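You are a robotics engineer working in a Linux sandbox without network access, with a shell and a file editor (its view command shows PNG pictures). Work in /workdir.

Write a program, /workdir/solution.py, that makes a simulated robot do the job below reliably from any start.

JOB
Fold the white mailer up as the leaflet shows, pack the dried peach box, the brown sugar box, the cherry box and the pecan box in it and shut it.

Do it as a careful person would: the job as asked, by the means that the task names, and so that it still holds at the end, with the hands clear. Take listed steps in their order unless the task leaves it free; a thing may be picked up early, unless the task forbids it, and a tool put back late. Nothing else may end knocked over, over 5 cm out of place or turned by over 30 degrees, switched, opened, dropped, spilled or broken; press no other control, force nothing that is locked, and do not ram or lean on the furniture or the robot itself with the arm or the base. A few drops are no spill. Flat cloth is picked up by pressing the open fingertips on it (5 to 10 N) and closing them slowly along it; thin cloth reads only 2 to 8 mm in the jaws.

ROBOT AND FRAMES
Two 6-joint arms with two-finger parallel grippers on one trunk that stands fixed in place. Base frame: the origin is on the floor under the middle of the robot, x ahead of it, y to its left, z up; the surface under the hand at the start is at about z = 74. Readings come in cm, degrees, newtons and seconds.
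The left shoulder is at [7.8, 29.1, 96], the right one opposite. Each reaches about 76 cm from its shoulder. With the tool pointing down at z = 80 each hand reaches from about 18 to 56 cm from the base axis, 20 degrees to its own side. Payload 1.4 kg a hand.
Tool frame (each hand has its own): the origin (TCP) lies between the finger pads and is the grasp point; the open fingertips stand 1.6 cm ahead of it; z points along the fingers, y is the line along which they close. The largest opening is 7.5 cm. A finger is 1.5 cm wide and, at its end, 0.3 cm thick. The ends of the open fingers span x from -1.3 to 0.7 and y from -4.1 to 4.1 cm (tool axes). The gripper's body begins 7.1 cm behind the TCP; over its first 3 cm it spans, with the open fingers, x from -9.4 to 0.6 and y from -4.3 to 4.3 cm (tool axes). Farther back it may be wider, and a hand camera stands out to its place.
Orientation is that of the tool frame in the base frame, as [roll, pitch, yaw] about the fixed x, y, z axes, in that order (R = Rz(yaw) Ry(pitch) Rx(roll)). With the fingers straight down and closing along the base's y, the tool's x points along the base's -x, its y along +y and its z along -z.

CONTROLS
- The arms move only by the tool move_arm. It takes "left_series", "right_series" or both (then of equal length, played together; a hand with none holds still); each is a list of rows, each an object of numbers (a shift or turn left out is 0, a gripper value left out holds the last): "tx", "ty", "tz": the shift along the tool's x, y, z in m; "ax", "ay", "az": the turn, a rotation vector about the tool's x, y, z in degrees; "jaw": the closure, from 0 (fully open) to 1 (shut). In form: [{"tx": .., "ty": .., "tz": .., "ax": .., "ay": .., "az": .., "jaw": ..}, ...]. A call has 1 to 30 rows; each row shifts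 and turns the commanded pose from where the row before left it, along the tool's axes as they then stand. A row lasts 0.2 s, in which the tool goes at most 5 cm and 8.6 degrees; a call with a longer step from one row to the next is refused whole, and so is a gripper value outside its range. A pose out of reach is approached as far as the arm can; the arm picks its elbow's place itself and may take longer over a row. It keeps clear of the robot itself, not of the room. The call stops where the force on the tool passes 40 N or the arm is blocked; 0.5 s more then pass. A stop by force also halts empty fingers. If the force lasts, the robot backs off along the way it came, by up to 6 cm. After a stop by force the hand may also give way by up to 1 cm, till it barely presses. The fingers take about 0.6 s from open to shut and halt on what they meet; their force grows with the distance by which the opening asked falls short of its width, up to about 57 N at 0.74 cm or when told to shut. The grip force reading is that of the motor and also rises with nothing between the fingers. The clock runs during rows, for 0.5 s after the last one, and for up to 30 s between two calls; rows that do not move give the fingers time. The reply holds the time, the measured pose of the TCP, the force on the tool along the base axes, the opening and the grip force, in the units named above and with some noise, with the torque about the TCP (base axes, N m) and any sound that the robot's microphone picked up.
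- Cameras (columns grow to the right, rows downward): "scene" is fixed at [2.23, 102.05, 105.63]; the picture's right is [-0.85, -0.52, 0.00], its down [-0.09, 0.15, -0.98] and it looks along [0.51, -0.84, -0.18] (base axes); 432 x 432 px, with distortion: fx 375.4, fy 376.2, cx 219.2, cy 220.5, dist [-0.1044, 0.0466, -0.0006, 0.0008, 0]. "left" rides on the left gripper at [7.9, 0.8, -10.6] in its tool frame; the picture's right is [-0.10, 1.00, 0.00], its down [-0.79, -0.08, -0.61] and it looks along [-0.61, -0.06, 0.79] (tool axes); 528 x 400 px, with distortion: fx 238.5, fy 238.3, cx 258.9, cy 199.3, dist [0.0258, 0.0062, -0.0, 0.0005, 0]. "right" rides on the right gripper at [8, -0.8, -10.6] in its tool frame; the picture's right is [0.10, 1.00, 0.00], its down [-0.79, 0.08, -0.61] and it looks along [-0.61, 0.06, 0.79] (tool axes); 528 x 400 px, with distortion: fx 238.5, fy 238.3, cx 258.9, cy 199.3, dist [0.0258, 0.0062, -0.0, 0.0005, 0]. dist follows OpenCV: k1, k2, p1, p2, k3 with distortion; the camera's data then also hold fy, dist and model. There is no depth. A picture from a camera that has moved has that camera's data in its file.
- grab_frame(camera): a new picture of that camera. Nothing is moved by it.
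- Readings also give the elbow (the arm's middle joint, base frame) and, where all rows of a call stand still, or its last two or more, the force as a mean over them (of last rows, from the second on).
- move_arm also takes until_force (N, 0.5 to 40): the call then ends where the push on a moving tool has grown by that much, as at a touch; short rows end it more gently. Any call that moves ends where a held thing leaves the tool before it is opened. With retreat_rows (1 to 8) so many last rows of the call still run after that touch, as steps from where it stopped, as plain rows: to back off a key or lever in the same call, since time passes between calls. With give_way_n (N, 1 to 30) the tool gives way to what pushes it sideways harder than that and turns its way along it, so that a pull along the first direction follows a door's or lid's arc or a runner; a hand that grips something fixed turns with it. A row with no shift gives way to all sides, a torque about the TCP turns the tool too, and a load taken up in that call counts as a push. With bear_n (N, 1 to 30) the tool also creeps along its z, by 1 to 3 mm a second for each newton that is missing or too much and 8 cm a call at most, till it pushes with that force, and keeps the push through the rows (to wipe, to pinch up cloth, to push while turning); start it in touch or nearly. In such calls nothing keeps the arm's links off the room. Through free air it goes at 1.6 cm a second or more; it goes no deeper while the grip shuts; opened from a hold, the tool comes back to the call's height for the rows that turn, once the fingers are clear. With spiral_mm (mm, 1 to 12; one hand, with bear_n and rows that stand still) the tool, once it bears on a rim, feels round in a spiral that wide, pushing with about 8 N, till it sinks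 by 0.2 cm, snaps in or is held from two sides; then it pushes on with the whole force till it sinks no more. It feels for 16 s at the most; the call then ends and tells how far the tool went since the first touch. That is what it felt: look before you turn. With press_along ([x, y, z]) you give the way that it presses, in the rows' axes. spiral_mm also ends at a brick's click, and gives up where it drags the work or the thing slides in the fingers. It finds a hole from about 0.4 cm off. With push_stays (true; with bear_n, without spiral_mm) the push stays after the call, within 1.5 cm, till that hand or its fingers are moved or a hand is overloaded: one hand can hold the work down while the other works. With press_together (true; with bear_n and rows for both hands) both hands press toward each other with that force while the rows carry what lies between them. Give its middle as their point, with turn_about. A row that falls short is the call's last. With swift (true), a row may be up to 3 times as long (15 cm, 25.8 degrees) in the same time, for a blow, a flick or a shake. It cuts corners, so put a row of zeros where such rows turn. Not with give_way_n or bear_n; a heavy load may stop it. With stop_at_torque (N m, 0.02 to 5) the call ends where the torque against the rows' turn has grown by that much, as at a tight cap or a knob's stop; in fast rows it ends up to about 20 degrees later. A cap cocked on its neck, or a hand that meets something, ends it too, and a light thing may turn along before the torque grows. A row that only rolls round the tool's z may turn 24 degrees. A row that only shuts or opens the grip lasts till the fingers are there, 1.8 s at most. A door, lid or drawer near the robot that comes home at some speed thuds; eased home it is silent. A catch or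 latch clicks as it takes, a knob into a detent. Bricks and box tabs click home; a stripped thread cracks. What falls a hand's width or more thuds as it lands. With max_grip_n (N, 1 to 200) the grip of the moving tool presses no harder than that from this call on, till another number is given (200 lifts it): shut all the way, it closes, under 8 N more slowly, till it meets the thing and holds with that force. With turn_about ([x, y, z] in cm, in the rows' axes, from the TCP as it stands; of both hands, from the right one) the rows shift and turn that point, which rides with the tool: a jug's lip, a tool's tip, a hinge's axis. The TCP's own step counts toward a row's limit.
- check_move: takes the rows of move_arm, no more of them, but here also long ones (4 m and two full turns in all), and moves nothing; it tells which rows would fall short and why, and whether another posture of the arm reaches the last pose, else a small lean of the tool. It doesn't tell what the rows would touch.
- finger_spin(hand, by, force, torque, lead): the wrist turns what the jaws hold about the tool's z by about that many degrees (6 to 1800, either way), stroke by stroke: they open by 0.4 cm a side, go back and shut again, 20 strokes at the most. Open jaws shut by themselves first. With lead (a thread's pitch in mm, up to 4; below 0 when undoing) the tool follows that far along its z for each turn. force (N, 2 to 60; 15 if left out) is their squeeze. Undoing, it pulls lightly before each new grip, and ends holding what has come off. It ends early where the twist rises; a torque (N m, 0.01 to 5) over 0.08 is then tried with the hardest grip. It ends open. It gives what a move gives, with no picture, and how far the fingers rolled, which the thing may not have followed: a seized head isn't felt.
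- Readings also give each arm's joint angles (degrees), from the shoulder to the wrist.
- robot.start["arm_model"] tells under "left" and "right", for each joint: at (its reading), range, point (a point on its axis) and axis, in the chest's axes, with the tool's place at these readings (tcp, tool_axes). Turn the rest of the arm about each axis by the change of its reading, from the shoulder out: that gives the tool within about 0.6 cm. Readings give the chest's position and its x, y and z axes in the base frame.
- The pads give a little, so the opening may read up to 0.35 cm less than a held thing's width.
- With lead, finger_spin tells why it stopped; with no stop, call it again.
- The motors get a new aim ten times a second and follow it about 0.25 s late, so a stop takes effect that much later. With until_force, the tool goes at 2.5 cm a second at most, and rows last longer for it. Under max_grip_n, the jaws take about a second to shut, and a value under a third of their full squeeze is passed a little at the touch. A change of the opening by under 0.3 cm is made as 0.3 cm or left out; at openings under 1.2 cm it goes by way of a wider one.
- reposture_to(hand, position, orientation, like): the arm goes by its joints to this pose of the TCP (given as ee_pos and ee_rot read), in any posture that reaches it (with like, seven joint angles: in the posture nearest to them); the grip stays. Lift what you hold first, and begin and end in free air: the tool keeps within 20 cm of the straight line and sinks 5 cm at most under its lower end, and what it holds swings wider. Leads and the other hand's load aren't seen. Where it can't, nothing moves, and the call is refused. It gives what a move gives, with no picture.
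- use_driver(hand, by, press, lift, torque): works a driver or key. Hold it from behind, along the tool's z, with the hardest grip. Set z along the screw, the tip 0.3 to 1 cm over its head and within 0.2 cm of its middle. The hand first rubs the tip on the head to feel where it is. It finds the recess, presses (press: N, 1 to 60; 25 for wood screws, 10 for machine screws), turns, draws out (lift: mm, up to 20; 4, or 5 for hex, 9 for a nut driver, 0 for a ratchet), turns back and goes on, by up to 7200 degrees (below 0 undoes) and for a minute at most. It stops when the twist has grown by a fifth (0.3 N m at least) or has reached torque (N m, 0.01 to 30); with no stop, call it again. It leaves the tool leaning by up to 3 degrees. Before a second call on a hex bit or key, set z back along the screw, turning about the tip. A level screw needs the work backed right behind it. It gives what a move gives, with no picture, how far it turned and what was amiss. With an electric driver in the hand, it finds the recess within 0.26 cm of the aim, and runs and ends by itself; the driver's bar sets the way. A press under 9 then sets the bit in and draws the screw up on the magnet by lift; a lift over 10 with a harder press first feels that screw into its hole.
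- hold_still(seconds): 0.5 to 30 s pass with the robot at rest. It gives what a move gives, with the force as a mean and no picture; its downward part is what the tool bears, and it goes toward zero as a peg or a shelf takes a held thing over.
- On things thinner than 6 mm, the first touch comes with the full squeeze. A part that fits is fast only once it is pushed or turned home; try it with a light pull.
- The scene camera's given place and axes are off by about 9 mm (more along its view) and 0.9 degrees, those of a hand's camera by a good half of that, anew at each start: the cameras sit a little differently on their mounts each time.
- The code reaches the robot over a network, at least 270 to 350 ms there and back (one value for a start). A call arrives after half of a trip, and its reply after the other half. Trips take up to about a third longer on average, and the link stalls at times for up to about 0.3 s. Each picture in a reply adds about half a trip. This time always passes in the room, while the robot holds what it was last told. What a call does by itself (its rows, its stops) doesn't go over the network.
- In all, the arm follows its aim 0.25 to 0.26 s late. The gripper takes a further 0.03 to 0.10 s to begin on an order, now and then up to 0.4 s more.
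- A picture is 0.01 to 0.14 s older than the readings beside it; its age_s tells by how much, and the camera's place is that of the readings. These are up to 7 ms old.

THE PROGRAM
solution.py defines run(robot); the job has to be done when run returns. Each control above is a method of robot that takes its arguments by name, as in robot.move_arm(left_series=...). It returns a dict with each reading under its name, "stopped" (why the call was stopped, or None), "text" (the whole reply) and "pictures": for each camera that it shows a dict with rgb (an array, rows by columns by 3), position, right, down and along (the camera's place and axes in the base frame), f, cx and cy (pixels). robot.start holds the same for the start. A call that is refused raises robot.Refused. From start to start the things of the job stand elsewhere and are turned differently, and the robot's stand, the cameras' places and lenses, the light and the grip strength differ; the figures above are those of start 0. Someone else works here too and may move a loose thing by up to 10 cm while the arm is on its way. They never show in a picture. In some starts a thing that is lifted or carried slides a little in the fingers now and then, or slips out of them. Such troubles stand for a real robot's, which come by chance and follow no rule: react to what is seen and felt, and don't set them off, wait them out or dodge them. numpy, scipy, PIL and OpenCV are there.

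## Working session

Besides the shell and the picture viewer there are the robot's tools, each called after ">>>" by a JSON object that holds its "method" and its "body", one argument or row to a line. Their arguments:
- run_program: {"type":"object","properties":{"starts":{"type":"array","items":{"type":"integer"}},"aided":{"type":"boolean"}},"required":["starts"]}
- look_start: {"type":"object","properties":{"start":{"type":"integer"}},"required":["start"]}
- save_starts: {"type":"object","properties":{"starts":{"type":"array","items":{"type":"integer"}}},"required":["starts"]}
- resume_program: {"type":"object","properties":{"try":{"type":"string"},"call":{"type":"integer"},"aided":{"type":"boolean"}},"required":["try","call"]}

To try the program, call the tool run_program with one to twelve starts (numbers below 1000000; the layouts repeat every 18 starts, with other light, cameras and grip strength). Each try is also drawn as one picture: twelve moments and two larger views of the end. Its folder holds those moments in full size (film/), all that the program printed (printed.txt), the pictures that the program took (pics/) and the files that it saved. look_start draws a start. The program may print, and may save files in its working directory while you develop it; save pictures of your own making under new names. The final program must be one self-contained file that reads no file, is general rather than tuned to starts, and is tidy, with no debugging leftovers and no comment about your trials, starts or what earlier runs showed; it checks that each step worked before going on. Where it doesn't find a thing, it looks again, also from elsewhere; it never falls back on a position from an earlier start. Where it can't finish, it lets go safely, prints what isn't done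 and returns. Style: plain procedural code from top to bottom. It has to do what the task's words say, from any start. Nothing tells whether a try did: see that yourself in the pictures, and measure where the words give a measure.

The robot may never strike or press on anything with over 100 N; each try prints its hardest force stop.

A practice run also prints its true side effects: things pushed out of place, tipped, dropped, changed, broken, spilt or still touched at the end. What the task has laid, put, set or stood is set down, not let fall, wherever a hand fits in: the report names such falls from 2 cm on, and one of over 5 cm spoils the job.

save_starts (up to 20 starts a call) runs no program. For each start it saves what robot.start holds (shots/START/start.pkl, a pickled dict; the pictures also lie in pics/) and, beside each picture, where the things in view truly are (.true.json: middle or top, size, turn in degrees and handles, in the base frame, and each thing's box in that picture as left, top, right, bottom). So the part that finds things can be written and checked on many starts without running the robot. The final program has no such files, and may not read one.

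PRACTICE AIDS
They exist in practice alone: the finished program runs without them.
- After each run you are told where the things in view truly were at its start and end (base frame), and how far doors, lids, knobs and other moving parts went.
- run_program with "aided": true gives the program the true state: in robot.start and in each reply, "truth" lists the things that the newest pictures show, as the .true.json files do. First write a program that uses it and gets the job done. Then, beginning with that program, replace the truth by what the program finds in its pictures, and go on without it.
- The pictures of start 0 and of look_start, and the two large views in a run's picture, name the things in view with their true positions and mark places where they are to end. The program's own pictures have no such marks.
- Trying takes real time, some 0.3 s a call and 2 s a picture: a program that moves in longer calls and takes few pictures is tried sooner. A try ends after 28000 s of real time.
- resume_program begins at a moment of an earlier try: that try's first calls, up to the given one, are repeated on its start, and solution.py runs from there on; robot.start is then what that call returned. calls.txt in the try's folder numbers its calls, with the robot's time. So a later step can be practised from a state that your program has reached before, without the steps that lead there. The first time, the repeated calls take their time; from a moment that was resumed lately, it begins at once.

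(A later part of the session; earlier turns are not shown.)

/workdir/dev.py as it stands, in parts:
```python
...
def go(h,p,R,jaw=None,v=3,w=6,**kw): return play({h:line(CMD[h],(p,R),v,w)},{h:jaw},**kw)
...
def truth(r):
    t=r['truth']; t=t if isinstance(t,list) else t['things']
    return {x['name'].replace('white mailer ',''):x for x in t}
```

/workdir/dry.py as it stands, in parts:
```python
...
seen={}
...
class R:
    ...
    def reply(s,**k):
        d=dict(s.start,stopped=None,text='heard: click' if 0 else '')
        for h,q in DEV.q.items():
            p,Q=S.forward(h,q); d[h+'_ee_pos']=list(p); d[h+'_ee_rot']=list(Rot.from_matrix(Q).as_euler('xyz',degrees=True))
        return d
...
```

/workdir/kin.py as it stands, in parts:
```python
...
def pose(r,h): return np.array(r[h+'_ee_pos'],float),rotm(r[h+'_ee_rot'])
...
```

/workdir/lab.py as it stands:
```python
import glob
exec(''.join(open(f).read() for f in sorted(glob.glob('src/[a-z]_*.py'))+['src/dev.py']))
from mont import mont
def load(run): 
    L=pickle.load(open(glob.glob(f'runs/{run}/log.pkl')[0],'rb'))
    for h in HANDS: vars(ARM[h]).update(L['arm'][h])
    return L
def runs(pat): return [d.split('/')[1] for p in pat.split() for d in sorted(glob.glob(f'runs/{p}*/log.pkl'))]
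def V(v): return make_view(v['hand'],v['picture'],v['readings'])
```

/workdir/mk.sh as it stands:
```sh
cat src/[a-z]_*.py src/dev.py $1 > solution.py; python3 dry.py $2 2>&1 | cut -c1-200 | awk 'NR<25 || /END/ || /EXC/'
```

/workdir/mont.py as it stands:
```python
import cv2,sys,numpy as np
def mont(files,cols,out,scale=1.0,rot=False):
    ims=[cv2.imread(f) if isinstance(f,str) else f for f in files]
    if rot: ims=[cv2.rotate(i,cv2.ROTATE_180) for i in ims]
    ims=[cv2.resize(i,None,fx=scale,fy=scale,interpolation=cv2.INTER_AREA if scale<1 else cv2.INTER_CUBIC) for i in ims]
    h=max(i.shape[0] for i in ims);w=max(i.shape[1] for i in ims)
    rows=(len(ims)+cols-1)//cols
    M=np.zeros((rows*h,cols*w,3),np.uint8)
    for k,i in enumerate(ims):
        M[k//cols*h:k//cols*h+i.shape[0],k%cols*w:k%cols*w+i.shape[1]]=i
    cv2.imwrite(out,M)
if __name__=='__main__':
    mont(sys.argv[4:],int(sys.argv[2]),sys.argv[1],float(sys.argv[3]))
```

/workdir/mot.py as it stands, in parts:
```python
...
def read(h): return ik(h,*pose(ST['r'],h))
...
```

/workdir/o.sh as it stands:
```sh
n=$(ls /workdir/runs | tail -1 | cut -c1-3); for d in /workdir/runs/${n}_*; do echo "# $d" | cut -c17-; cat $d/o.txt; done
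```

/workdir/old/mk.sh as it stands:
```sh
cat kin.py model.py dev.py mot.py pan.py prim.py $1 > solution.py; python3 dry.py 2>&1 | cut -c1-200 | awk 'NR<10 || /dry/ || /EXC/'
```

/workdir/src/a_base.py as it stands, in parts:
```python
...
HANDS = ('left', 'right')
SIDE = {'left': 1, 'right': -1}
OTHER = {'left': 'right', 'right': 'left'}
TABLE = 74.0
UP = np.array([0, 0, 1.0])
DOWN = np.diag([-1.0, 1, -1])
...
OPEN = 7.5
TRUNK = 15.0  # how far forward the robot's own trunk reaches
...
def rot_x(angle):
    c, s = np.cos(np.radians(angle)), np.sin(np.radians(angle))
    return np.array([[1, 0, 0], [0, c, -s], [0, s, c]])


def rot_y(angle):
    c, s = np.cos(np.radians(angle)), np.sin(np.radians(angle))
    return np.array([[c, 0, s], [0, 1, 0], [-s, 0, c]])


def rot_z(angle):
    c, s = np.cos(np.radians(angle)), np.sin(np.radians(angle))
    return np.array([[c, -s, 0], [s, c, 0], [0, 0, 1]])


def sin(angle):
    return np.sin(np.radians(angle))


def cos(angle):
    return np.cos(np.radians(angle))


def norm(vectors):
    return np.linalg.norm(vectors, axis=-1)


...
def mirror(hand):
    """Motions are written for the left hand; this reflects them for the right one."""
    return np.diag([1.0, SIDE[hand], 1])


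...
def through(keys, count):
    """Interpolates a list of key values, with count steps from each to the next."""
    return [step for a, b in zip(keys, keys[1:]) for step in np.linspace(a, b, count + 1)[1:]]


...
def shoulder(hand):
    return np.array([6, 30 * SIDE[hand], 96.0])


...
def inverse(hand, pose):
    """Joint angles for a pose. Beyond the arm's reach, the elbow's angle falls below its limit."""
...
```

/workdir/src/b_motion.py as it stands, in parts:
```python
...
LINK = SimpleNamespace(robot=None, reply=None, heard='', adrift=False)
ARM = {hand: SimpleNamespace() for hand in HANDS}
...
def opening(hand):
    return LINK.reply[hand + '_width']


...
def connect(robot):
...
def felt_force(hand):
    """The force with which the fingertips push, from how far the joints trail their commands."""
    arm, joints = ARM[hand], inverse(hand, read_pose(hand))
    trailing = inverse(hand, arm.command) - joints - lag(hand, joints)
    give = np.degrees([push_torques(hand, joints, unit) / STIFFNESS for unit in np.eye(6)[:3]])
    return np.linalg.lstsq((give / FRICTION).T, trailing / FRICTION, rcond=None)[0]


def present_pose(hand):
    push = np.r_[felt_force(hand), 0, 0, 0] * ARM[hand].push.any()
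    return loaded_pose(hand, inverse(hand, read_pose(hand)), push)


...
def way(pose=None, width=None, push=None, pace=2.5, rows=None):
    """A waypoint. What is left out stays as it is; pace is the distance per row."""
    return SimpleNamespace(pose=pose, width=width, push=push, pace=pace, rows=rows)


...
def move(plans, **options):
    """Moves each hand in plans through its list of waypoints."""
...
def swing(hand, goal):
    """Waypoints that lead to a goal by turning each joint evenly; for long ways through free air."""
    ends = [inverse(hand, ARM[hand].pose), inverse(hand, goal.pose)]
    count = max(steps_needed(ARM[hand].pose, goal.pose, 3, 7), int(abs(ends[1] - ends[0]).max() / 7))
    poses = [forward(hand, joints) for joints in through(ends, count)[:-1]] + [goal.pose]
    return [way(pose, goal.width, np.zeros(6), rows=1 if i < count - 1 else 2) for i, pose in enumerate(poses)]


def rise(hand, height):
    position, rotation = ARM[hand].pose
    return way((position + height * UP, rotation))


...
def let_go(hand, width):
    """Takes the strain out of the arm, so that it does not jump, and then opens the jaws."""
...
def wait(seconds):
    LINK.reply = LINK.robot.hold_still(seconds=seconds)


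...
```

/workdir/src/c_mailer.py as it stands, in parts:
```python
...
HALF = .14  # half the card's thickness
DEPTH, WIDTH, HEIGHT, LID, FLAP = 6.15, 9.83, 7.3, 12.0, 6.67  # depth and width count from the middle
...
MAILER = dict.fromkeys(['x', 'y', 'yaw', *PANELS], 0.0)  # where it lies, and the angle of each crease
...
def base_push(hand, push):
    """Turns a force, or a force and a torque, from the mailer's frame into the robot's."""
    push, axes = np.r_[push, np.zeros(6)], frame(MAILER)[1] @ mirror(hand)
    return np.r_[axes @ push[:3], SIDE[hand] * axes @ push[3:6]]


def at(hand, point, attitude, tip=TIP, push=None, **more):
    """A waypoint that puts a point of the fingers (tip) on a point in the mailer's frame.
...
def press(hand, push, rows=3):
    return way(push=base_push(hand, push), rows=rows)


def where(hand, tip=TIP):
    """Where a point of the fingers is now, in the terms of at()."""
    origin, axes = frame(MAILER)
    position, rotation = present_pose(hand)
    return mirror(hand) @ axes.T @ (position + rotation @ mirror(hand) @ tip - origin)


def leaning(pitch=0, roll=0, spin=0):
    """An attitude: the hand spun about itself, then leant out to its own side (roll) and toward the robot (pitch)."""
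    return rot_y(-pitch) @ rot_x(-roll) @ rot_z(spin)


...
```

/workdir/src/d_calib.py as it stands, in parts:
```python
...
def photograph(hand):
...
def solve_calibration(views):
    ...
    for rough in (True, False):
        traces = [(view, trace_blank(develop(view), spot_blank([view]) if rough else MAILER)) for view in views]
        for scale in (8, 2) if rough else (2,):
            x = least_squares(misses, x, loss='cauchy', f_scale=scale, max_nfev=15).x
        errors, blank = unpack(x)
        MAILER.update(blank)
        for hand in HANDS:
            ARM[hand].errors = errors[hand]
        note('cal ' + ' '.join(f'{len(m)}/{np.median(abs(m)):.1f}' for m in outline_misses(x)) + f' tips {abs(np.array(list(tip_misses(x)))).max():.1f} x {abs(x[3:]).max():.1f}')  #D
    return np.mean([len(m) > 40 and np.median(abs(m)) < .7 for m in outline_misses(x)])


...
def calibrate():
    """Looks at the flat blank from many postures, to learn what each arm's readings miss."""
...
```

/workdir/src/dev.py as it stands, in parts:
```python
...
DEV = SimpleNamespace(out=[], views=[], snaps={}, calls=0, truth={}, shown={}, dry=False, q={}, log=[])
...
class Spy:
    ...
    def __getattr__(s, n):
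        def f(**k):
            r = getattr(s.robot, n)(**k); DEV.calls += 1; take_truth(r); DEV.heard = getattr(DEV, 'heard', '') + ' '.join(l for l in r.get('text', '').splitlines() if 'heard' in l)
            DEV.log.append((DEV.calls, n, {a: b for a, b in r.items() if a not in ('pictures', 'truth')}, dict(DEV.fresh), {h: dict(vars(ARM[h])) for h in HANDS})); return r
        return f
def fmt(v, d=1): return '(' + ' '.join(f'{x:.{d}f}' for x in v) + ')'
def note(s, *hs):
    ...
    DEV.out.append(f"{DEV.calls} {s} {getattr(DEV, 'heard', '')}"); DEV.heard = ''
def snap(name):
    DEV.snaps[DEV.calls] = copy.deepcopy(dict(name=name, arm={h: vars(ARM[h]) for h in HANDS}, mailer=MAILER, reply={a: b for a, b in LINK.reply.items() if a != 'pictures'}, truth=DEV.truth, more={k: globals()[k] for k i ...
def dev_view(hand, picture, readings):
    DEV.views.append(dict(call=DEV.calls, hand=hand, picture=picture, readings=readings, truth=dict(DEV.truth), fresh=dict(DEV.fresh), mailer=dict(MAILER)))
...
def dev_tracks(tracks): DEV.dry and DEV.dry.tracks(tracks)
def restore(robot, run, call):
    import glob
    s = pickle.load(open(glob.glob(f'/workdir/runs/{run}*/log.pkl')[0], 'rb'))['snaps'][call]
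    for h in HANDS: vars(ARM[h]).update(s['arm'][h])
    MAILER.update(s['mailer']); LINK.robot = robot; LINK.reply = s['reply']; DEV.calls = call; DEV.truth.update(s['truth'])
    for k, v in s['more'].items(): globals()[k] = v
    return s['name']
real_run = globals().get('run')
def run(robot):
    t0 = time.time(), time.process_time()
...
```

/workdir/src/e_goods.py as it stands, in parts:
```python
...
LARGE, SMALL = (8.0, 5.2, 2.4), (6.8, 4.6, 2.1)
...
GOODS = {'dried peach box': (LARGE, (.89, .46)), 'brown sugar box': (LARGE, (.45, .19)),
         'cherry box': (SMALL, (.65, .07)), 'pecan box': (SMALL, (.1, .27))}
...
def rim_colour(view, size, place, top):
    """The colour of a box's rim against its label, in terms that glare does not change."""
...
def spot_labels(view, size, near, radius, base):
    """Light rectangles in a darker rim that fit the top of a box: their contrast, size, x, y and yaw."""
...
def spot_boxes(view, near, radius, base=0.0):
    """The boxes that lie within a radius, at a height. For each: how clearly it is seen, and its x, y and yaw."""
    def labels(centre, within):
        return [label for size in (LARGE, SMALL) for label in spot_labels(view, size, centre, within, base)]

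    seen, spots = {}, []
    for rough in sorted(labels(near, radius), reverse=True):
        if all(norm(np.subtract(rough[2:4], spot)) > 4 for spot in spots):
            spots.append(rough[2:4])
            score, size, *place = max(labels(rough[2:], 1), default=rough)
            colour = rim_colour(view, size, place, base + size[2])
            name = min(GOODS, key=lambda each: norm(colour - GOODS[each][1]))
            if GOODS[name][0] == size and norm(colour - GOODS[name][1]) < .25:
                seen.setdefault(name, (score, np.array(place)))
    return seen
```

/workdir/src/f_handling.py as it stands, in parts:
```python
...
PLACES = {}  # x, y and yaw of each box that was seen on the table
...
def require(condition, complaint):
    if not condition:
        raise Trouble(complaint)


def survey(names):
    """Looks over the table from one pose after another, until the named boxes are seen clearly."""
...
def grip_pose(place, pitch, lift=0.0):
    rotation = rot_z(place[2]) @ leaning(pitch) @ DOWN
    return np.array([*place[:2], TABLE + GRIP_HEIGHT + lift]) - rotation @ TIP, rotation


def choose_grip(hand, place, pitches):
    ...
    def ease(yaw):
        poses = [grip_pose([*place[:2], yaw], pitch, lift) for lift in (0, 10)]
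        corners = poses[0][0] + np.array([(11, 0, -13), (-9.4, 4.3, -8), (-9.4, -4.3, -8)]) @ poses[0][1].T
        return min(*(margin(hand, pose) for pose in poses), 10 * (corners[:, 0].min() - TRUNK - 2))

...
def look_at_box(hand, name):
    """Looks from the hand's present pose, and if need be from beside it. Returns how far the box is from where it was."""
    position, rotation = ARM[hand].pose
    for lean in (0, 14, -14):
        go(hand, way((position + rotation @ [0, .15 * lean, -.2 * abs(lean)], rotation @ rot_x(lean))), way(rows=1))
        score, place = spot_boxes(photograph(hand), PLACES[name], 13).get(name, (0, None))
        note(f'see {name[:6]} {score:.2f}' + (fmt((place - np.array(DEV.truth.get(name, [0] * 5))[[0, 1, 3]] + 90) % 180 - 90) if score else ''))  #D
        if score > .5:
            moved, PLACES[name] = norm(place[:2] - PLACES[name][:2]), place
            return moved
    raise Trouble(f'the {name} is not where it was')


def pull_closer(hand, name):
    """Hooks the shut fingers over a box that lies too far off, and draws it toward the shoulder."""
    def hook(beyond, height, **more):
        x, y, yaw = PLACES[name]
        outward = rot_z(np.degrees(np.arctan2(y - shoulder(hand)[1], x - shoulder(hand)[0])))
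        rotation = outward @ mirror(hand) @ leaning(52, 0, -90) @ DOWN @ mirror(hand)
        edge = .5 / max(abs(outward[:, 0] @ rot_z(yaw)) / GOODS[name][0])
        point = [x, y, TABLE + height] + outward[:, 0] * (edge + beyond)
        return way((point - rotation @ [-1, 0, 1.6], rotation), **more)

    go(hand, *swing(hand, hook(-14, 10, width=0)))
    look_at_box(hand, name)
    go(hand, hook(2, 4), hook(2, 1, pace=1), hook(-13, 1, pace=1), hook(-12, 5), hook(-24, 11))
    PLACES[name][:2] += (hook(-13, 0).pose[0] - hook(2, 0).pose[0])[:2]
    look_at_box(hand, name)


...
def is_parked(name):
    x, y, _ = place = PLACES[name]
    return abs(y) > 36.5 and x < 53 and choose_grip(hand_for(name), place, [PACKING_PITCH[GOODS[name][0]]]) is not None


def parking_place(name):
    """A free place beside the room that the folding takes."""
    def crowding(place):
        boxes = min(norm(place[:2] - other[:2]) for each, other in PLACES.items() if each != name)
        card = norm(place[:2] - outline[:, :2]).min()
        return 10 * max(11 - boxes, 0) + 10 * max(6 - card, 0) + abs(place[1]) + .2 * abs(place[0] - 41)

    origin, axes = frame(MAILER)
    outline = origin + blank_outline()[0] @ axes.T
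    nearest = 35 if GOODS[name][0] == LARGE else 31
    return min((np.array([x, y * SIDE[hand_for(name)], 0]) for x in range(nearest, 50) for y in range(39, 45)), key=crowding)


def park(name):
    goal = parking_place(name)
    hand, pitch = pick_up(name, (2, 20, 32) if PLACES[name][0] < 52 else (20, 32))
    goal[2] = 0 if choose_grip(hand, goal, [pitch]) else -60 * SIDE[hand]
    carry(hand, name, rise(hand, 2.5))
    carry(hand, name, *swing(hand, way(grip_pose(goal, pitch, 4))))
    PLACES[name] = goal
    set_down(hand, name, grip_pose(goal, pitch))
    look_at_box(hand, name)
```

View /workdir/v/a.png

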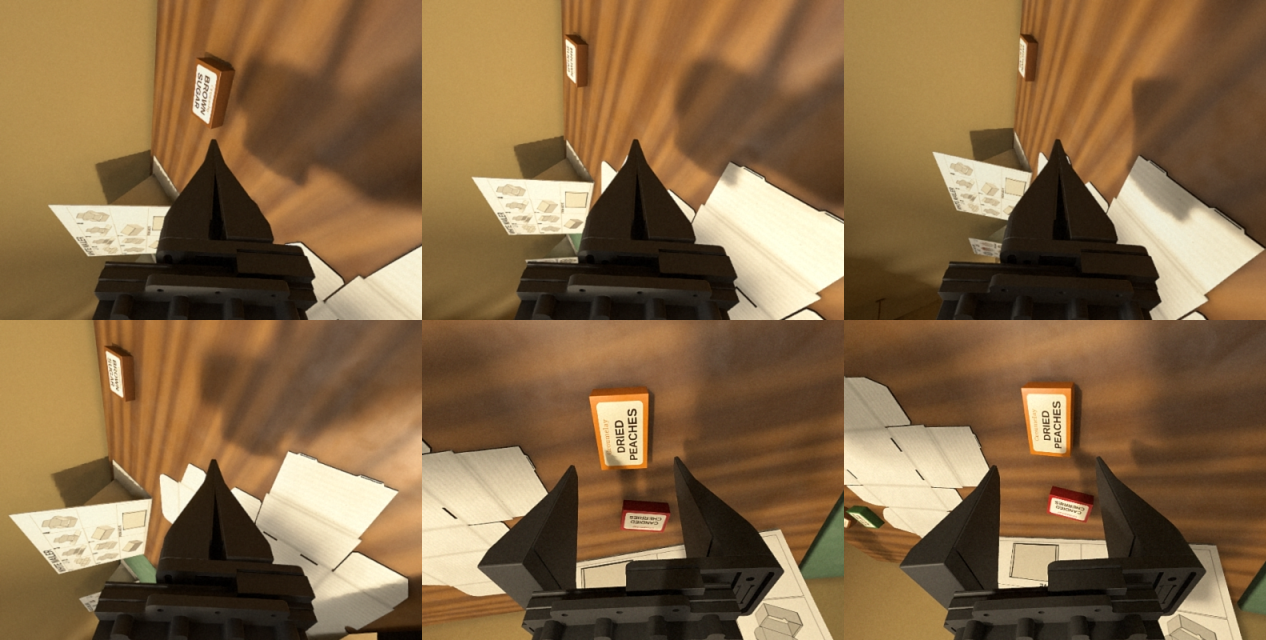

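```bash
cd /workdir && python3 - <<'E'
s=open('src/dev.py').read()
s=s.replace("{h: dict(vars(ARM[h])) for h in HANDS})); return r","{h: dict(vars(ARM[h])) for h in HANDS}, state())); return r")
a=s.index("def snap("); b=s.index("def dev_view")
s=s[:a]+'''def state(): return copy.deepcopy({k: globals()[k] for k in ('MAILER', 'PLACES', 'PACKED', 'LOCKED') if k in globals()})
def snap(name): DEV.snaps[DEV.calls] = copy.deepcopy(({h: vars(ARM[h]) for h in HANDS}, state())); note('== ' + name)
'''+s[b:]
a=s.index("def restore("); b=s.index("real_run =")
s=s[:a]+'''def restore(robot, run, call):
    import glob
    L = pickle.load(open(glob.glob(f'/workdir/runs/{run}*/log.pkl')[0], 'rb')); DEV.log = [e for e in L['log'] if e[0] <= call]
    arm, more = L['snaps'].get(call) or (*DEV.log[-1][4:], {})[:2]
    for h in HANDS: vars(ARM[h]).update(arm[h]); DEV.q[h] = inverse(h, ARM[h].command)
    LINK.robot = robot; LINK.reply = [e[2] for e in DEV.log if 'left_ee_pos' in e[2]][-1]; DEV.calls = call
    for e in DEV.log: DEV.truth.update(e[3])
    globals().update(more)
'''+s[b:]
open('src/dev.py','w').write(s)
s=open('src/e_goods.py').read()
a=s.index("    def labels(centre")
s=s[:a]+'''    seen, spots = {}, []
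    for rough in sorted(spot_labels(view, LARGE, near, radius, base) + spot_labels(view, SMALL, near, radius, base))[::-1]:
        if any(norm(np.subtract(rough[2:4], spot)) < 4 for spot in spots):
            continue
        spots.append(rough[2:4])
        exact = [max(spot_labels(view, size, rough[2:], 1, base), default=rough) for size in (LARGE, SMALL)]
        for score, size, *place in sorted(exact, reverse=True):
            colour = rim_colour(view, size, place, base + size[2])
            name = min(GOODS, key=lambda each: norm(colour - GOODS[each][1]))
            if GOODS[name][0] == size and norm(colour - GOODS[name][1]) < .25:
                seen.setdefault(name, (score, np.array(place)))
                break
    return seen


'''
open('src/e_goods.py','w').write(s)
E
cat > x2.py <<'E'
def main(robot):
    restore(robot,'078_start15',97); hand='right'; name='brown sugar box'; PLACES[name]=np.array([63.8,-14.4,100.])
    def hook(beyond, height, **more):
        x, y, yaw = PLACES[name]
        outward = rot_z(np.degrees(np.arctan2(y - shoulder(hand)[1], x - shoulder(hand)[0])))
        rotation = outward @ mirror(hand) @ leaning(52, 0, -90) @ DOWN @ mirror(hand)
        edge = .5 / max(abs(outward[:, 0] @ rot_z(yaw)) / GOODS[name][0])
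        point = [x, y, TABLE + height] + outward[:, 0] * (edge + beyond)
        return way((point - rotation @ [-1, 0, 1.6], rotation), **more)
    for w in (hook(2, 4), hook(2, 1, pace=1), hook(-1, 1, pace=1),hook(-13, 1, pace=1)):
        go(hand,w); note(str(DEV.truth[name])+fmt(present_pose(hand)[0]-w.pose[0])+fmt(felt_force(hand)))
E
sh mk.sh x2.py | tail -2
```

```text
FAR  -68.8 [ 68.85 -14.7   75.24]
END real 0 cpu 0 101
```

>>> {"method": "resume_program", "body": {
  "try": "078_start15",
  "call": 97,
  "aided": true
}}

```text
start 15: the program ran to its end; ended at 211 s after 4 calls; force stops 0; side effects: none; picture: runs/079_start15/film.png
truly, at the start (base frame, cm): white mailer middle [27.2, 4.2, 74.1], turned -75.0 degrees; dried peach box middle [43.4, 36.2, 75.2], turned 34.0 degrees; white mailer inside top [27.6, 4.3, 74.3], turned -75.0 degrees; brown sugar box middle [64.0, -14.3, 75.2], turned 101.0 degrees; cherry box middle [53.9, 28.2, 75.0], turned 144.0 degrees; pecan box middle [45.7, -24.2, 75.0], turned -177.0 degrees; white mailer left back ear middle [33.3, 18.6, 74.1], turned to 0.0 degrees (shut 90.0, open 0.0); white mailer left lid wing middle [42.9, 20.4, 74.1], turned to 0.0 degrees (shut 90.0, open 0.0); white mailer back wall middle [36.7, 6.8, 74.1], turned to -0.0 degrees (shut 90.0, open 0.0); white mailer left outer wall middle [23.6, 17.2, 74.1], turned to 0.0 degrees (shut 90.0, open 0.0); white mailer lid middle [46.0, 9.4, 74.1], turned to -0.0 degrees (shut 90.0, open 0.0); white mailer left wall top middle [22.6, 21.1, 74.1], turned to 0.0 degrees (shut 90.0, open 0.0); white mailer left inner wall middle [21.5, 24.9, 74.1], turned to 0.0 degrees (shut 90.0, open 0.0); white mailer tuck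 flap middle [54.9, 11.8, 74.1], turned to -0.0 degrees (shut 90.0, open 0.0); white mailer right back ear middle [39.8, -5.0, 74.1], turned to 0.0 degrees (shut 90.0, open 0.0); white mailer right lid wing middle [49.0, -1.6, 74.1], turned to 0.0 degrees (shut 90.0, open 0.0)
truly, at the end (base frame, cm): white mailer middle [27.2, 4.2, 74.1], turned -75.0 degrees; dried peach box middle [41.4, 39.0, 75.2], turned 0.0 degrees; white mailer inside top [27.6, 4.3, 74.3], turned -75.0 degrees; brown sugar box middle [73.3, -11.9, 75.2], turned 95.0 degrees; cherry box middle [31.1, 43.4, 75.0], turned 120.0 degrees; pecan box middle [41.1, -38.8, 75.0], turned -179.0 degrees; white mailer right lid wing middle [49.0, -1.6, 74.1], turned to 0.0 degrees (shut 90.0, open 0.0); white mailer right back ear middle [39.8, -5.0, 74.1], turned to 0.0 degrees (shut 90.0, open 0.0); white mailer right inner wall middle [32.9, -16.4, 74.1], turned to 0.0 degrees (shut 90.0, open 0.0); white mailer right wall top middle [31.9, -12.6, 74.1], turned to 0.0 degrees (shut 90.0, open 0.0); white mailer right outer wall middle [30.8, -8.8, 74.1], turned to -0.0 degrees (shut 90.0, open 0.0); white mailer left inner wall middle [21.5, 24.9, 74.1], turned to 0.0 degrees (shut 90.0, open 0.0); white mailer left wall top middle [22.6, 21.1, 74.1], turned to 0.0 degrees (shut 90.0, open 0.0); white mailer left back ear middle [33.3, 18.6, 74.1], turned to 0.0 degrees (shut 90.0, open 0.0); white mailer lid middle [46.0, 9.4, 74.1], turned to -0.0 degrees (shut 90.0, open 0.0); white mailer left lid wing middle [42.9, 20.4, 74.1], turned to 0.0 degrees (shut 90.0, open 0.0)
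truly, parts that move: white mailer left back ear turns from 90 (shut) to 0 (open) degrees: 0 at the start, 0 to 0 on the way, 0 at the end; white mailer left lid wing turns from 90 (shut) to 0 (open) degrees: 0 at the start, 0 to 0 on the way, 0 at the end; white mailer back wall turns from 90 (shut) to 0 (open) degrees: -0 at the start, -0 to -0 on the way, -0 at the end; white mailer left outer wall turns from 90 (shut) to 0 (open) degrees: 0 at the start, 0 to 0 on the way, 0 at the end; white mailer lid turns from 90 (shut) to 0 (open) degrees: -0 at the start, -0 to -0 on the way, -0 at the end; white mailer left wall top turns from 90 (shut) to 0 (open) degrees: 0 at the start, 0 to 0 on the way, 0 at the end; white mailer left inner wall turns from 90 (shut) to 0 (open) degrees: 0 at the start, 0 to 0 on the way, 0 at the end; white mailer tuck flap turns from 90 (shut) to 0 (open) degrees: -0 at the start, -0 to -0 on the way, -0 at the end
```

```bash
cd /workdir && sh o.sh
```

```text
079_start15
98 (73.3, -11.9, 75.2, 95.0, 0)(0.1 0.1 0.4)(-1.1 -0.3 -0.2) M(27.2 4.2 0.0 15.7) 
99 (73.3, -11.9, 75.2, 95.0, 0)(-0.5 -0.1 -0.4)(0.7 0.1 0.3) 
100 (73.3, -11.9, 75.2, 95.0, 0)(-0.0 -0.2 0.3)(0.7 0.4 0.3) 
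101 (73.3, -11.9, 75.2, 95.0, 0)(-0.2 -0.2 0.0)(0.7 0.4 0.6) 
END real 6 cpu 0
```

```bash
cd /workdir && sed -i 's/for w in (hook(2, 4).*/for w in (hook(-10, 9), hook(-7, 9), hook(-4, 9), hook(0, 9), hook(2, 7), hook(2, 4)):/' x2.py && sh mk.sh x2.py | tail -1
```

```text
END real 0 cpu 0 103
```

>>> {"method": "resume_program", "body": {
  "try": "078_start15",
  "call": 97,
  "aided": true
}}

```text
start 15: the program ran to its end; ended at 210 s after 6 calls; force stops 0; side effects: none; picture: runs/080_start15/film.png
truly, at the start (base frame, cm): white mailer middle [27.2, 4.2, 74.1], turned -75.0 degrees; dried peach box middle [43.4, 36.2, 75.2], turned 34.0 degrees; white mailer inside top [27.6, 4.3, 74.3], turned -75.0 degrees; brown sugar box middle [64.0, -14.3, 75.2], turned 101.0 degrees; cherry box middle [53.9, 28.2, 75.0], turned 144.0 degrees; pecan box middle [45.7, -24.2, 75.0], turned -177.0 degrees; white mailer left back ear middle [33.3, 18.6, 74.1], turned to 0.0 degrees (shut 90.0, open 0.0); white mailer left lid wing middle [42.9, 20.4, 74.1], turned to 0.0 degrees (shut 90.0, open 0.0); white mailer back wall middle [36.7, 6.8, 74.1], turned to -0.0 degrees (shut 90.0, open 0.0); white mailer left outer wall middle [23.6, 17.2, 74.1], turned to 0.0 degrees (shut 90.0, open 0.0); white mailer lid middle [46.0, 9.4, 74.1], turned to -0.0 degrees (shut 90.0, open 0.0); white mailer left wall top middle [22.6, 21.1, 74.1], turned to 0.0 degrees (shut 90.0, open 0.0); white mailer left inner wall middle [21.5, 24.9, 74.1], turned to 0.0 degrees (shut 90.0, open 0.0); white mailer tuck flap middle [54.9, 11.8, 74.1], turned to -0.0 degrees (shut 90.0, open 0.0); white mailer right back ear middle [39.8, -5.0, 74.1], turned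 to 0.0 degrees (shut 90.0, open 0.0); white mailer right lid wing middle [49.0, -1.6, 74.1], turned to 0.0 degrees (shut 90.0, open 0.0)
truly, at the end (base frame, cm): white mailer middle [27.2, 4.2, 74.1], turned -75.0 degrees; dried peach box middle [41.4, 39.0, 75.2], turned 0.0 degrees; white mailer inside top [27.6, 4.3, 74.3], turned -75.0 degrees; brown sugar box middle [64.0, -14.3, 75.2], turned 101.0 degrees; cherry box middle [31.1, 43.4, 75.0], turned 120.0 degrees; pecan box middle [41.1, -38.8, 75.0], turned -179.0 degrees; white mailer right lid wing middle [49.0, -1.6, 74.1], turned to 0.0 degrees (shut 90.0, open 0.0); white mailer left inner wall middle [21.5, 24.9, 74.1], turned to 0.0 degrees (shut 90.0, open 0.0); white mailer left wall top middle [22.6, 21.1, 74.1], turned to 0.0 degrees (shut 90.0, open 0.0); white mailer left back ear middle [33.3, 18.6, 74.1], turned to 0.0 degrees (shut 90.0, open 0.0); white mailer tuck flap middle [54.9, 11.8, 74.1], turned to -0.0 degrees (shut 90.0, open 0.0); white mailer right back ear middle [39.8, -5.0, 74.1], turned to 0.0 degrees (shut 90.0, open 0.0); white mailer left lid wing middle [42.9, 20.4, 74.1], turned to 0.0 degrees (shut 90.0, open 0.0); white mailer left outer wall middle [23.6, 17.2, 74.1], turned to 0.0 degrees (shut 90.0, open 0.0); white mailer lid middle [46.0, 9.4, 74.1], turned to -0.0 degrees (shut 90.0, open 0.0); white mailer right inner wall middle [32.9, -16.4, 74.1], turned to 0.0 degrees (shut 90.0, open 0.0)
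truly, parts that move: white mailer left back ear turns from 90 (shut) to 0 (open) degrees: 0 at the start, 0 to 0 on the way, 0 at the end; white mailer left lid wing turns from 90 (shut) to 0 (open) degrees: 0 at the start, 0 to 0 on the way, 0 at the end; white mailer back wall turns from 90 (shut) to 0 (open) degrees: -0 at the start, -0 to -0 on the way, -0 at the end; white mailer left outer wall turns from 90 (shut) to 0 (open) degrees: 0 at the start, 0 to 0 on the way, 0 at the end; white mailer lid turns from 90 (shut) to 0 (open) degrees: -0 at the start, -0 to -0 on the way, -0 at the end; white mailer left wall top turns from 90 (shut) to 0 (open) degrees: 0 at the start, 0 to 0 on the way, 0 at the end; white mailer left inner wall turns from 90 (shut) to 0 (open) degrees: 0 at the start, 0 to 0 on the way, 0 at the end; white mailer tuck flap turns from 90 (shut) to 0 (open) degrees: -0 at the start, -0 to -0 on the way, -0 at the end
```

```bash
cd /workdir && sh o.sh
```

```text
080_start15
98 (64.0, -14.3, 75.2, 101.0, 0)(0.1 -0.0 0.5)(-2.6 -0.4 1.4) M(27.2 4.2 0.0 15.7) 
99 (64.0, -14.3, 75.2, 101.0, 0)(0.2 0.2 0.5)(-1.3 -0.4 0.7) 
100 (64.0, -14.3, 75.2, 101.0, 0)(0.2 0.4 0.5)(0.4 -0.4 -0.6) 
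101 (64.0, -14.3, 75.2, 101.0, 0)(0.2 0.2 0.6)(-0.5 -0.3 -0.4) 
102 (64.0, -14.3, 75.2, 101.0, 0)(-0.3 0.1 0.0)(0.1 -0.2 -0.1) 
103 (64.0, -14.3, 75.2, 101.0, 0)(-0.4 0.0 -0.3)(0.7 -0.0 0.5) 
END real 5 cpu 0
```

```bash
cd /workdir && cat > t8.py <<'E'
from lab import *
for x,y,p in ((29,28,2),(29,28,-12),(26,28,-12),(31,39,2),(31,44,2),(33,39,2),(35,39,20),(38,39,20),(41,39,20),(44,39,20),(41,39,32),(45,39,32),(49,39,32),(49,39,2),(49,39,-12)):
    print(x,y,p,[inverse('left',grip_pose([x,y,0],p,l)).round() for l in (0,10)])
E
python3 t8.py | sed 's/array//g'
```

```text
29 28 2 [([  4.,  21., 136.,  22.,  90.,   4.]), ([  4.,   5., 126.,  47.,  90.,   4.])]
29 28 -12 [([  4.,  33., 120.,  39.,  89.,   4.]), ([  4.,  19., 113.,  60.,  89.,   4.])]
26 28 -12 [([  4.,  28., 128.,  35.,  89.,   4.]), ([  4.,  13., 121.,  58.,  89.,   4.])]
31 39 2 [([-17.,  26., 127.,  25.,  89., -17.]), ([-17.,  12., 119.,  48.,  89., -17.])]
31 44 2 [([-26.,  29., 122.,  27.,  89., -26.]), ([-26.,  15., 114.,  49.,  89., -26.])]
33 39 2 [([-16.,  29., 122.,  27.,  89., -16.]), ([-16.,  15., 114.,  49.,  89., -16.])]
35 39 20 [([-19.,  20., 137.,   4.,  84., -17.]), ([-19.,   4., 128.,  29.,  84., -17.])]
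38 39 20 [([-17.,  24., 130.,   6.,  84., -16.]), ([-17.,   9., 121.,  30.,  84., -16.])]
41 39 20 [([-15.,  29., 123.,   9.,  85., -14.]), ([-15.,  15., 114.,  31.,  85., -14.])]
44 39 20 [([-14.,  33., 115.,  13.,  85., -13.]), ([-14.,  21., 106.,  33.,  85., -13.])]
41 39 32 [([-17.,  24., 136., -11.,  81., -15.]), ([-17.,   7., 128.,  14.,  81., -15.])]
45 39 32 [([-15.,  30., 126.,  -7.,  82., -13.]), ([-15.,  14., 119.,  15.,  82., -13.])]
49 39 32 [([-14.,  35., 116.,  -2.,  83., -12.]), ([-14.,  22., 109.,  18.,  83., -12.])]
49 39 2 [([-11.,  57.,  70.,  52.,  90., -11.]), ([-11.,  50.,  59.,  69.,  90., -11.])]
49 39 -12 [([-10.,  83.,  22.,  87.,  92., -10.]), ([-10.,  76.,  10., 106.,  92., -10.])]
```

```bash
cd /workdir && python3 - <<'E'
s=open('src/f_handling.py').read()
s=s.replace("> .72:","> .6:").replace("10 * (corners[:, 0].min() - TRUNK - 2))","6 * (corners[:, 0].min() - TRUNK))")
s=s.replace("go(hand, hook(2, 4), hook(2, 1, pace=1), hook(-13, 1, pace=1), hook(-12, 5), hook(-24, 11))","go(hand, hook(2, 10, pace=1.5))\n    go(hand, hook(2, 1, pace=1), hook(-13, 1, pace=1), hook(-12, 5), hook(-24, 11))")
s=s.replace("35 if GOODS[name][0] == LARGE else 31","36 if GOODS[name][0] == LARGE else 30").replace("(2, 20, 32) if","(2, 20, 32, -12) if").replace("range(nearest, 50)","range(nearest, 47)").replace("place[0] - 41","place[0] - (43 if GOODS[name][0] == LARGE else 32)")
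open('src/f_handling.py','w').write(s)
E
cat > src/g_look.py <<'E'
# ---------------------------------------------------------------- looking at the mailer

LOOK_POSES = [((-5, 16, 21), leaning(5, 0, -35)), ((0, 14, 21), leaning(0, 20, -90))]


def withdraw():
    """Lifts both hands clear of the mailer, and out to their own sides."""
    plans = {}
    for hand in HANDS:
        position, rotation = ARM[hand].pose
        above = np.array([*position[:2], max(position[2], TABLE + 17)])
        aside = SIDE[hand] * max(15 - SIDE[hand] * (position[1] - MAILER['y']), 0)
        plans[hand] = [press(hand, 0, 1), way((above, rotation)), way((above + [0, aside, 0], rotation))]
    move(plans, max_grip_n=200)


def look(**expected):
    withdraw()
    views = []
    for pose in LOOK_POSES:
        move({hand: swing(hand, at(hand, *pose, width=0)) + [way(rows=1)] for hand in HANDS})
        views += [photograph(hand) for hand in HANDS]
    dev_look(expected)  #D


E
cat > src/h_walls.py <<'E'
# ---------------------------------------------------------------- folding the walls

FLAT_PLACE, WORK_PLACE = (28.5, 0, 0), (40, 0, 0)
NAIL = (.5, -.25, 1.6)  # the corner of the shut fingertips that pries card off the table


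def mailer_place():
    return np.array([MAILER['x'], MAILER['y'], MAILER['yaw']])


def assume_place(place):
    MAILER.update(zip(('x', 'y', 'yaw'), place))


def drag_blank():
    """Slides the flat blank, under two fingertips, to where both hands reach it best."""
    def finger(hand, height, **more):
        return at(hand, [2, 19.5, height], leaning(spin=-85 - SIDE[hand] * MAILER['yaw']), **more)

    move({hand: swing(hand, finger(hand, 10, width=0)) for hand in HANDS})
    move({hand: [finger(hand, 1.3), finger(hand, .3, rows=3), press(hand, -6 * UP, 4)] for hand in HANDS})
    start = mailer_place()
    assume_place([min(FLAT_PLACE[0], start[0]), 0, 0])
    shift = mailer_place()[:2] - start[:2]
    pull = np.array([*3.5 * shift / max(norm(shift), 2), -6])
    move({hand: [finger(hand, .3, push=mirror(hand) @ pull, rows=12)] for hand in HANDS})
    move({hand: [way(present_pose(hand), push=np.zeros(6), rows=2)] for hand in HANDS})
    look()


def hold_down(hand, point, attitude, push, width=0):
    """Presses the fingertips on card that lies on the table."""
    def finger(height, **more):
        return at(hand, [*point, height], attitude, **more)

    go(hand, finger(max(where(hand)[2] - 8, 2), width=width), finger(2.5, pace=2), finger(1.3), finger(.3, rows=3),
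       press(hand, -3 * UP), press(hand, push, 5))
    require(where(hand)[2] < 1.3, 'a finger has landed on something')


def lift_off(hand, height):
    go(hand, press(hand, 0), rise(hand, height))


def pry(hand, edge, attitude, radius, angle, force, lift):
    """Raises a flat side panel by friction on its outer edge, while the other hand holds the blank."""
    def nail(point, **more):
        return at(hand, point, attitude, NAIL, **more)

    edge, inward, holder = np.array([*edge, 0]), np.array([0, -1, 0]), OTHER[hand]
    holding = ARM[holder].push
    start = edge - .8 * inward
    go(hand, nail(start + 4 * UP, width=0), nail(start + UP, rows=3), nail(start, rows=3), press(hand, -3 * UP),
       nail(edge, push=3 * inward - 3.5 * UP, rows=3))
    for sideways, down in ((6, 4), (8, 4), (8, 2.7), (8, 1.4), (8, 0)):
        go(hand, press(hand, sideways * inward - down * UP))
        note(f'touch{down}', hand)  #D
        if (where(hand, NAIL) - edge) @ inward > -.45:
            break
    go(hand, nail(where(hand, NAIL) * [1, 1, 0], push=inward - 4.5 * UP, rows=2), way(rows=1))
    move({hand: [press(hand, force * inward - 5 * UP, 5)],
          holder: [way(push=holding - base_push(hand, inward * max(force - 6, 0)), rows=5)]})
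    crease = where(hand, NAIL) * [1, 1, 0] + radius * inward
    go(hand, *[nail(crease - radius * rot_x(a) @ inward, rows=1,
                    push=rot_x(a) @ (force * inward + np.interp(a, (0, 10), (-2, lift)) * UP))
               for a in np.r_[0:16:1.6, np.linspace(16, angle, 8)]])
    note('pried', hand)  #D
    end = where(hand, NAIL)
    move({hand: [nail(end, push=0, rows=3), nail(edge - 1.5 * inward + end[2] * UP)], holder: [way(push=holding, rows=3)]})


def on_wing(back, lid, wing, slant=12, along=7.0, out=3.2, front=0, tilt=0):
    """The point and attitude of a grip on the lid's wing.

    The floor may be raised about the front wall's crease (front), and the whole blank about its near edge (tilt).
    """
    turn = tilt + front + np.array([0, back, back + lid])
    point = [-DEPTH - HEIGHT, 0, HALF] + rot_y(-tilt) @ [HEIGHT, 0, 0]
    for angle, reach in zip(turn, ([2 * DEPTH, 0, 0], [HEIGHT, 0, 0], [along, 8.66, 0])):
        point = point + rot_y(-angle) @ reach
    axes = rot_y(-turn[2]) @ rot_x(wing)
    return point + axes @ [0, out, 0], axes @ rot_z(-slant) @ rot_x(-90)


def raise_back_wall():
    """Uses the lid's wing as a handle: first to start the front wall's crease, then to fold the back wall."""
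    hand, holder = 'left', 'right'

    def wing(*angles, push=0, rows=1, **raised):
        return at(hand, *on_wing(*angles, **raised), push=push, rows=rows)

    hold_down(holder, (15, 3), rot_x(-30) @ rot_y(-10), -14 * UP)
    go(hand, *swing(hand, at(hand, [20, 17, 7], leaning(12))))
    pry(hand, (20.3, 15.1), leaning(12), 6.45, 45, 5, 2)
    point, attitude = on_wing(0, 0, 40)
    go(hand, at(hand, point + [0, 5, 3], attitude, width=5), at(hand, point + [0, 4, .6], attitude),
       at(hand, point + [0, 0, .6], attitude, rows=4))
    note('scoop', hand)  #D
    go(hand, at(hand, point, attitude, width=0, rows=5))
    note('grip', hand)  #D
    require(opening(hand) > .08, "the lid's wing is not in the hand")

    pin = leaning(0, 30, -90)
    lift_off(holder, 6)
    go(holder, at(holder, [-3, 8, 11], pin))
    go(hand, *[wing(0, 0, 40, tilt=tilt) for tilt in range(2, 15, 2)])
    ways = []
    for *place, tilt in np.linspace([*mailer_place(), 14], [*WORK_PLACE, 32], 14):
        assume_place(place)
        ways.append(wing(0, 0, 40, tilt=tilt))
    go(hand, *ways)
    note('tilt', hand)  #D
    go(holder, at(holder, [-9.3, 0, 6], pin))
    move({holder: [at(holder, [-9.3, 0, 2.8], pin, rows=3), at(holder, [-9, 0, .3], pin, push=-5 * UP, rows=6),
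                   press(holder, -14 * UP, 5)],
          hand: [way(rows=3), wing(0, 0, 40, front=38, rows=6)]})
    go(hand, *[wing(3, 0, 40, front=a, push=rot_y(-a) @ UP) for a in range(40, 77, 4)])
    note('front', hand, holder)  #D
    go(hand, *[wing(0, 0, 40, front=a) for a in range(72, 31, -5)])

    pin = leaning(15, 30, -90)
    lift_off(holder, 6)
    go(holder, at(holder, [-4, 0, 5], pin), at(holder, [-3, 0, 2.8], pin, rows=3))
    move({holder: [at(holder, [-3, 0, .3], pin, push=-7 * UP, rows=8), press(holder, [2.5, 0, -17], 5)],
          hand: [wing(*key, front=front) for *key, front in through([(0, 0, 40, 32), (48, 4, 34, 0)], 10)]})
    note('floor', hand, holder)  #D
    # The angles of back wall, lid and wing, the forward and upward push, and the torque.
    keys = [(48, 4, 34, 0, 0, 0), (62, -6, 28, -4, 1.5, 40), (85, -24, 22, -5.5, -3, 45), (105, -40, 20, -6, -6, 40),
            (120, -53, 20, -5, -8, 28), (135, -66, 20, -3.5, -10, 14), (150, -79, 20, -2, -13, 0),
            (166, -93, 20, -1, -17, -10), (125, -62, 22, 0, -2, 0), (96, -52, 25, 0, 0, 0)]
    for start, end in zip(keys, keys[1:]):
        go(hand, *[wing(*key[:3], push=[key[3], 0, key[4], 0, key[5], 0]) for key in through([start, end], 5)])
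        if end == max(keys):
            note('over', hand)  #D
            wait(20)
    let_go(hand, 4)
    go(hand, at(hand, *on_wing(96, -52, 25, out=9)))
    go(hand, at(hand, [2, 22, 14], leaning(0, 40, -40)))
    lift_off(holder, 3)
    look()


def raise_front_wall():
    """Pushes the front wall far over, so that it springs back to upright."""
    hand, holder, tip = 'left', 'right', (.3, .25, 1.6)

    def against(angle, force, radius=5.6, rows=1):
        return at(hand, [-DEPTH, 5, HALF] + rot_y(angle) @ [-radius, 0, -HALF], leaning(np.clip(110 - angle, 0, 18), 40, -90),
                  tip, push=rot_y(angle) @ UP * force, rows=rows)

    go(hand, at(hand, [-13, 10, 11], leaning(0, 30, -90), width=0))
    hold_down(holder, (2.2, 4.5), leaning(2, 42, -90), [-1.5, 0, -15])
    go(hand, against(25, 0, 8.5, None), against(20, 0, 7), against(30, 1, 6.3), *[against(a, 3) for a in range(40, 136, 8)],
       *[against(a, (a - 120) / 3.3) for a in range(138, 167, 4)], way(rows=2))
    note('over', hand)  #D
    wait(1.5)
    go(hand, against(158, 8), against(152, 4), against(145, 2), *[against(a, 0) for a in range(135, 70, -8)],
       at(hand, [-10, 8, 11], leaning(0, 30, -90), tip))
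    lift_off(holder, 3)
    look()


def steady(holder):
    """Holds the mailer while the other hand works on its own side: by the floor, or by the wall if that is locked."""
    if holder in LOCKED:
        def clamp(height, **more):
            return at(holder, [-1.5, 9.45, height], leaning(32), (.5, 0, 1.6), **more)

        go(holder, *swing(holder, clamp(13, width=3.5)), clamp(4, pace=1.5), way(width=0, rows=5), press(holder, [0, 1, -11]))
        note('clamp', holder)  #D
        require(.6 < opening(holder) < 1.3, 'the side wall is not in the hand')
    else:
        hold_down(holder, (0, 4), leaning(0, 25, -90), [0, -1.5, -15], 5.2)


def fold_ear(hand, wall):
    """Sweeps an ear inward with one finger, and pinches it against its wall so that it springs back to square."""
    sign, attitude = 1 if wall == 'front' else -1, leaning(0, 44, 84)

    def behind(angle, force):
        normal = np.array([sign * cos(angle), -sin(angle), 0])
        point = np.array([sign * (4.3 * sin(angle) - DEPTH), 9.5 + 4.3 * cos(angle), 3]) - .3 * normal
        width = max(0, sign * point[0] + DEPTH + np.interp(angle, (90, 125), (1.8, .3)))
        return at(hand, point, attitude, (0, -sign * (width / 2 + .1), 1.6), push=force * normal * [angle < 90, 1, 0],
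                  width=width, rows=1)

    def outside(x, y, z, width, rows):
        return at(hand, [-sign * x, y, z], attitude, (0, sign * width / 2, 1.6), width=width, rows=rows)

    go(hand, at(hand, [-12.3 * sign, 21, 6], attitude, width=0), at(hand, [-12.3 * sign, 16, 3.5], attitude),
       at(hand, [-11.7 * sign, 12.5, 3.5], attitude, rows=3))
    go(hand, *[behind(angle, np.interp(angle, (-30, 0), (0, 2))) for angle in range(-45, 126, 10)])
    go(hand, behind(135, 1), behind(145, 1), behind(155, 0), behind(166, 0), way(rows=3), max_grip_n=9)
    note('pinch', hand)  #D
    if wall == 'front':
        go(hand, *[outside(6.09, 6.7, 3, width, 1) for width in (2.4, 3.2, 4, 4)], max_grip_n=200)
        go(hand, outside(6.1, 7.5, 5, 4, 3), outside(5.9, 9, 10, 4, 5))
    else:
        wait(3)
        go(hand, *[outside(6.09, 6.7, 3, width, 1) for width in (2.4, 3.4, 4.4, 5.4, 6.4, 7.4, 7.4)], max_grip_n=200)
        go(hand, outside(6.5, 7, 3, 7.4, 3))
        go(hand, outside(6.5, 14, 4, 7.4, 8), outside(6.5, 21, 6, 7.4, 3))


def fold_ears(hand):
    go(hand, *swing(hand, at(hand, [-6, 22, 13], leaning(0, 30, 30))))
    steady(OTHER[hand])
    for wall in ('back', 'front'):
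        fold_ear(hand, wall)
    if OTHER[hand] in LOCKED:
        let_go(OTHER[hand], 3.5)
    look()


def roll_side_wall(hand):
    """Raises an outer wall, rolls the inner wall over the ears and presses its tabs home."""
    holder, attitude = OTHER[hand], leaning(15)

    def under(outer, bend, radius, roll, inward, down, width):
        point = ([-.8, WIDTH, HALF] + rot_x(outer) @ [0, HEIGHT, 0] + rot_x(outer + bend / 2) @ [0, .69, 0]
                 + rot_x(outer + bend) @ [0, radius, -HALF])
        return at(hand, point, rot_x(-roll) @ attitude, (.5, -width / 2 - .2, 1.6), push=[0, -inward, -down], width=width, rows=1)

    def astride(bend, top, radius, lean, down, torque, squeeze):
        point = [-.8, 9.75, 7.44] + rot_x(90 + top) @ [0, .69, 0] + rot_x(90 + bend) @ [0, radius, -HALF]
        across = rot_x(lean)[:, 1]
        width = (9.89 - point[1]) / across[1] if lean <= 0 else ([0, 9.89, 7.5] - point) @ across
        return at(hand, point + across * width / 2, rot_x(lean) @ attitude, (.5, 0, 1.6), push=[0, -3, -down, torque],
                  width=width - squeeze, rows=1)

    def clamp(lean, down, torque):
        return at(hand, [-.8, 9.43 + 2.2 * sin(lean), 2.9], rot_x(lean) @ attitude, (.5, 0, 1.6), push=[0, -3, -down, torque],
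                  width=0, rows=4)

    go(hand, *swing(hand, at(hand, [0, 27, 12], attitude, width=0)))
    steady(holder)
    pry(hand, (0, 24.88), attitude, 8.7, 48, 5.5, 1.5)
    go(hand, *[at(hand, point, rot_x(-40) @ attitude, NAIL, rows=rows)
               for point, rows in (([0, 26.5, 2], None), ([0, 26, .4], 4), ([0, 22.8, .4], 4))])
    note('under', hand)  #D
    keys = [(0, 0, 5.5, 40, 0, 0, 0), (14, 45, 5.2, 40, 1, -1, 0), (45, 48, 4.8, 35, 1.5, 0, 0),
            (75, 52, 4.6, 22, 1.5, 1, OPEN), (86, 75, 4.6, 30, 1.5, 2, OPEN), (88, 92, 4.6, 38, 1.5, 3, OPEN)]
    for pair in zip(keys, keys[1:]):
        go(hand, *[under(*key) for key in through(pair, 6)])
    note('up', hand)  #D
    if holder not in LOCKED:
        lift_off(holder, 2)
        hold_down(holder, (0, 8), leaning(0, 35, -90), [0, -1.5, -12], 5.2)
    keys = [(97, 78, 4.6, -38, 3, 0, 0), (122, 98, 4.4, -26, 3, 0, 0), (140, 100, 4.6, -8, 5, 0, 0), (150, 100, 5, 16, 6, 0, 0),
            (163, 100, 5, 18, 3, 10, 0), (172, 80, 5, 18, 3, 50, .2), (180, 70, 5, 18, 3, 50, .3)]
    LINK.heard = ''
    for pair in zip(keys, keys[1:]):
        go(hand, *[astride(*key) for key in through(pair, 6)])
        pair[1][0] in (140, 163, 180) and note(f'roll{pair[1][0]}', hand)  #D
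    go(hand, clamp(10, 3, 50), clamp(0, 3, 20), max_grip_n=15)
    go(hand, clamp(5, 8, 80), clamp(12, 8, 80))
    note('click', hand)  #D
    go(hand, clamp(0, 10, 0))
    if 'click' in LINK.heard:
        LOCKED.add(hand)
    let_go(hand, 4)
    if holder in LOCKED:
        let_go(holder, 3.5)
    look()


LOCKED = set()


E
cat >> src/dev.py <<'E'
def dev_look(expected):
    if DEV.dry: return
    if not hasattr(DEV, 'gauge'):
        e = [e for e in DEV.log if e[5]['MAILER']['x']][0]; t = {}; [t.update(x[3]) for x in DEV.log if x[0] <= e[0]]; DEV.gauge = {k: e[5]['MAILER'][k] - t[k] for k in ('x', 'y', 'yaw')}
    DEV.views[-1]['look'] = dict(expected=expected, gauge=DEV.gauge, where=traceback.extract_stack()[-3].name)
    MAILER.update({k: v + DEV.gauge.get(k, 0) for k, v in DEV.truth.items() if k in MAILER}); snap(DEV.views[-1]['look']['where'])
E
cat > x1.py <<'E'
def main(robot):
    connect(robot)
    calibrate()
    survey(GOODS)
    for name in sorted(GOODS, key=lambda n: PLACES[n][0]):
        if not is_parked(name): park(name)
    snap('parked')
    for _ in range(3):
        if MAILER['x']>30.5 or abs(MAILER['y'])>2.5 or abs(MAILER['yaw'])>5 or _==0: drag_blank()
    raise_back_wall(); raise_front_wall()
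    for h in HANDS: fold_ears(h); roll_side_wall(h)
E
sed -i "s/text='heard: click' if 0 else ''/text='heard: click'/" dry.py
sed -i "s/^        note('cal ' +/        rough or note('cal ' +/; s/' '.join(f'{len(m)}\/{np.median(abs(m)):.1f}' for m in outline_misses(x))/f'{min(map(len, outline_misses(x)))} {max(np.median(abs(m)) for m in outline_misses(x)):.1f}'/" src/d_calib.py
sed -i "s/^        note(f'see/        score > .8 or note(f'see/" src/f_handling.py
sh mk.sh x1.py | grep -v 'FAR park'
```

```text
SLAB park:907>set_down:877 1.0 right 6
FAR raise_back_wall:1031 -60.5 [60.48 31.15 91.82]
REACH raise_back_wall:1031 1.1 left [  1.  81.  27.  87.  41. -13.]
FAR raise_back_wall:1034 -60.5 [60.48 26.15 89.3 ]
FAR raise_back_wall:1041 -60.1 [60.08 19.95 79.57]
FAR raise_back_wall:1046 -63.2 [63.18 18.3  99.94]
FAR raise_back_wall:1049 -63.2 [63.18 18.3  99.94]
FAR raise_back_wall:1052 -60.0 [ 59.97  18.3  101.  ]
FAR raise_back_wall:1054 -64.3 [64.29 18.3  96.08]
FAR raise_back_wall:1059 -64.2 [64.17 18.32 96.05]
FAR raise_back_wall:1067 -60.6 [60.56 18.53 94.76]
FAR raise_back_wall:1072 -57.7 [57.75 20.42 94.26]
FAR fold_ears:1144>fold_ear:1125 -57.6 [57.56 34.42 81.08]
END real 8 cpu 8 221
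```

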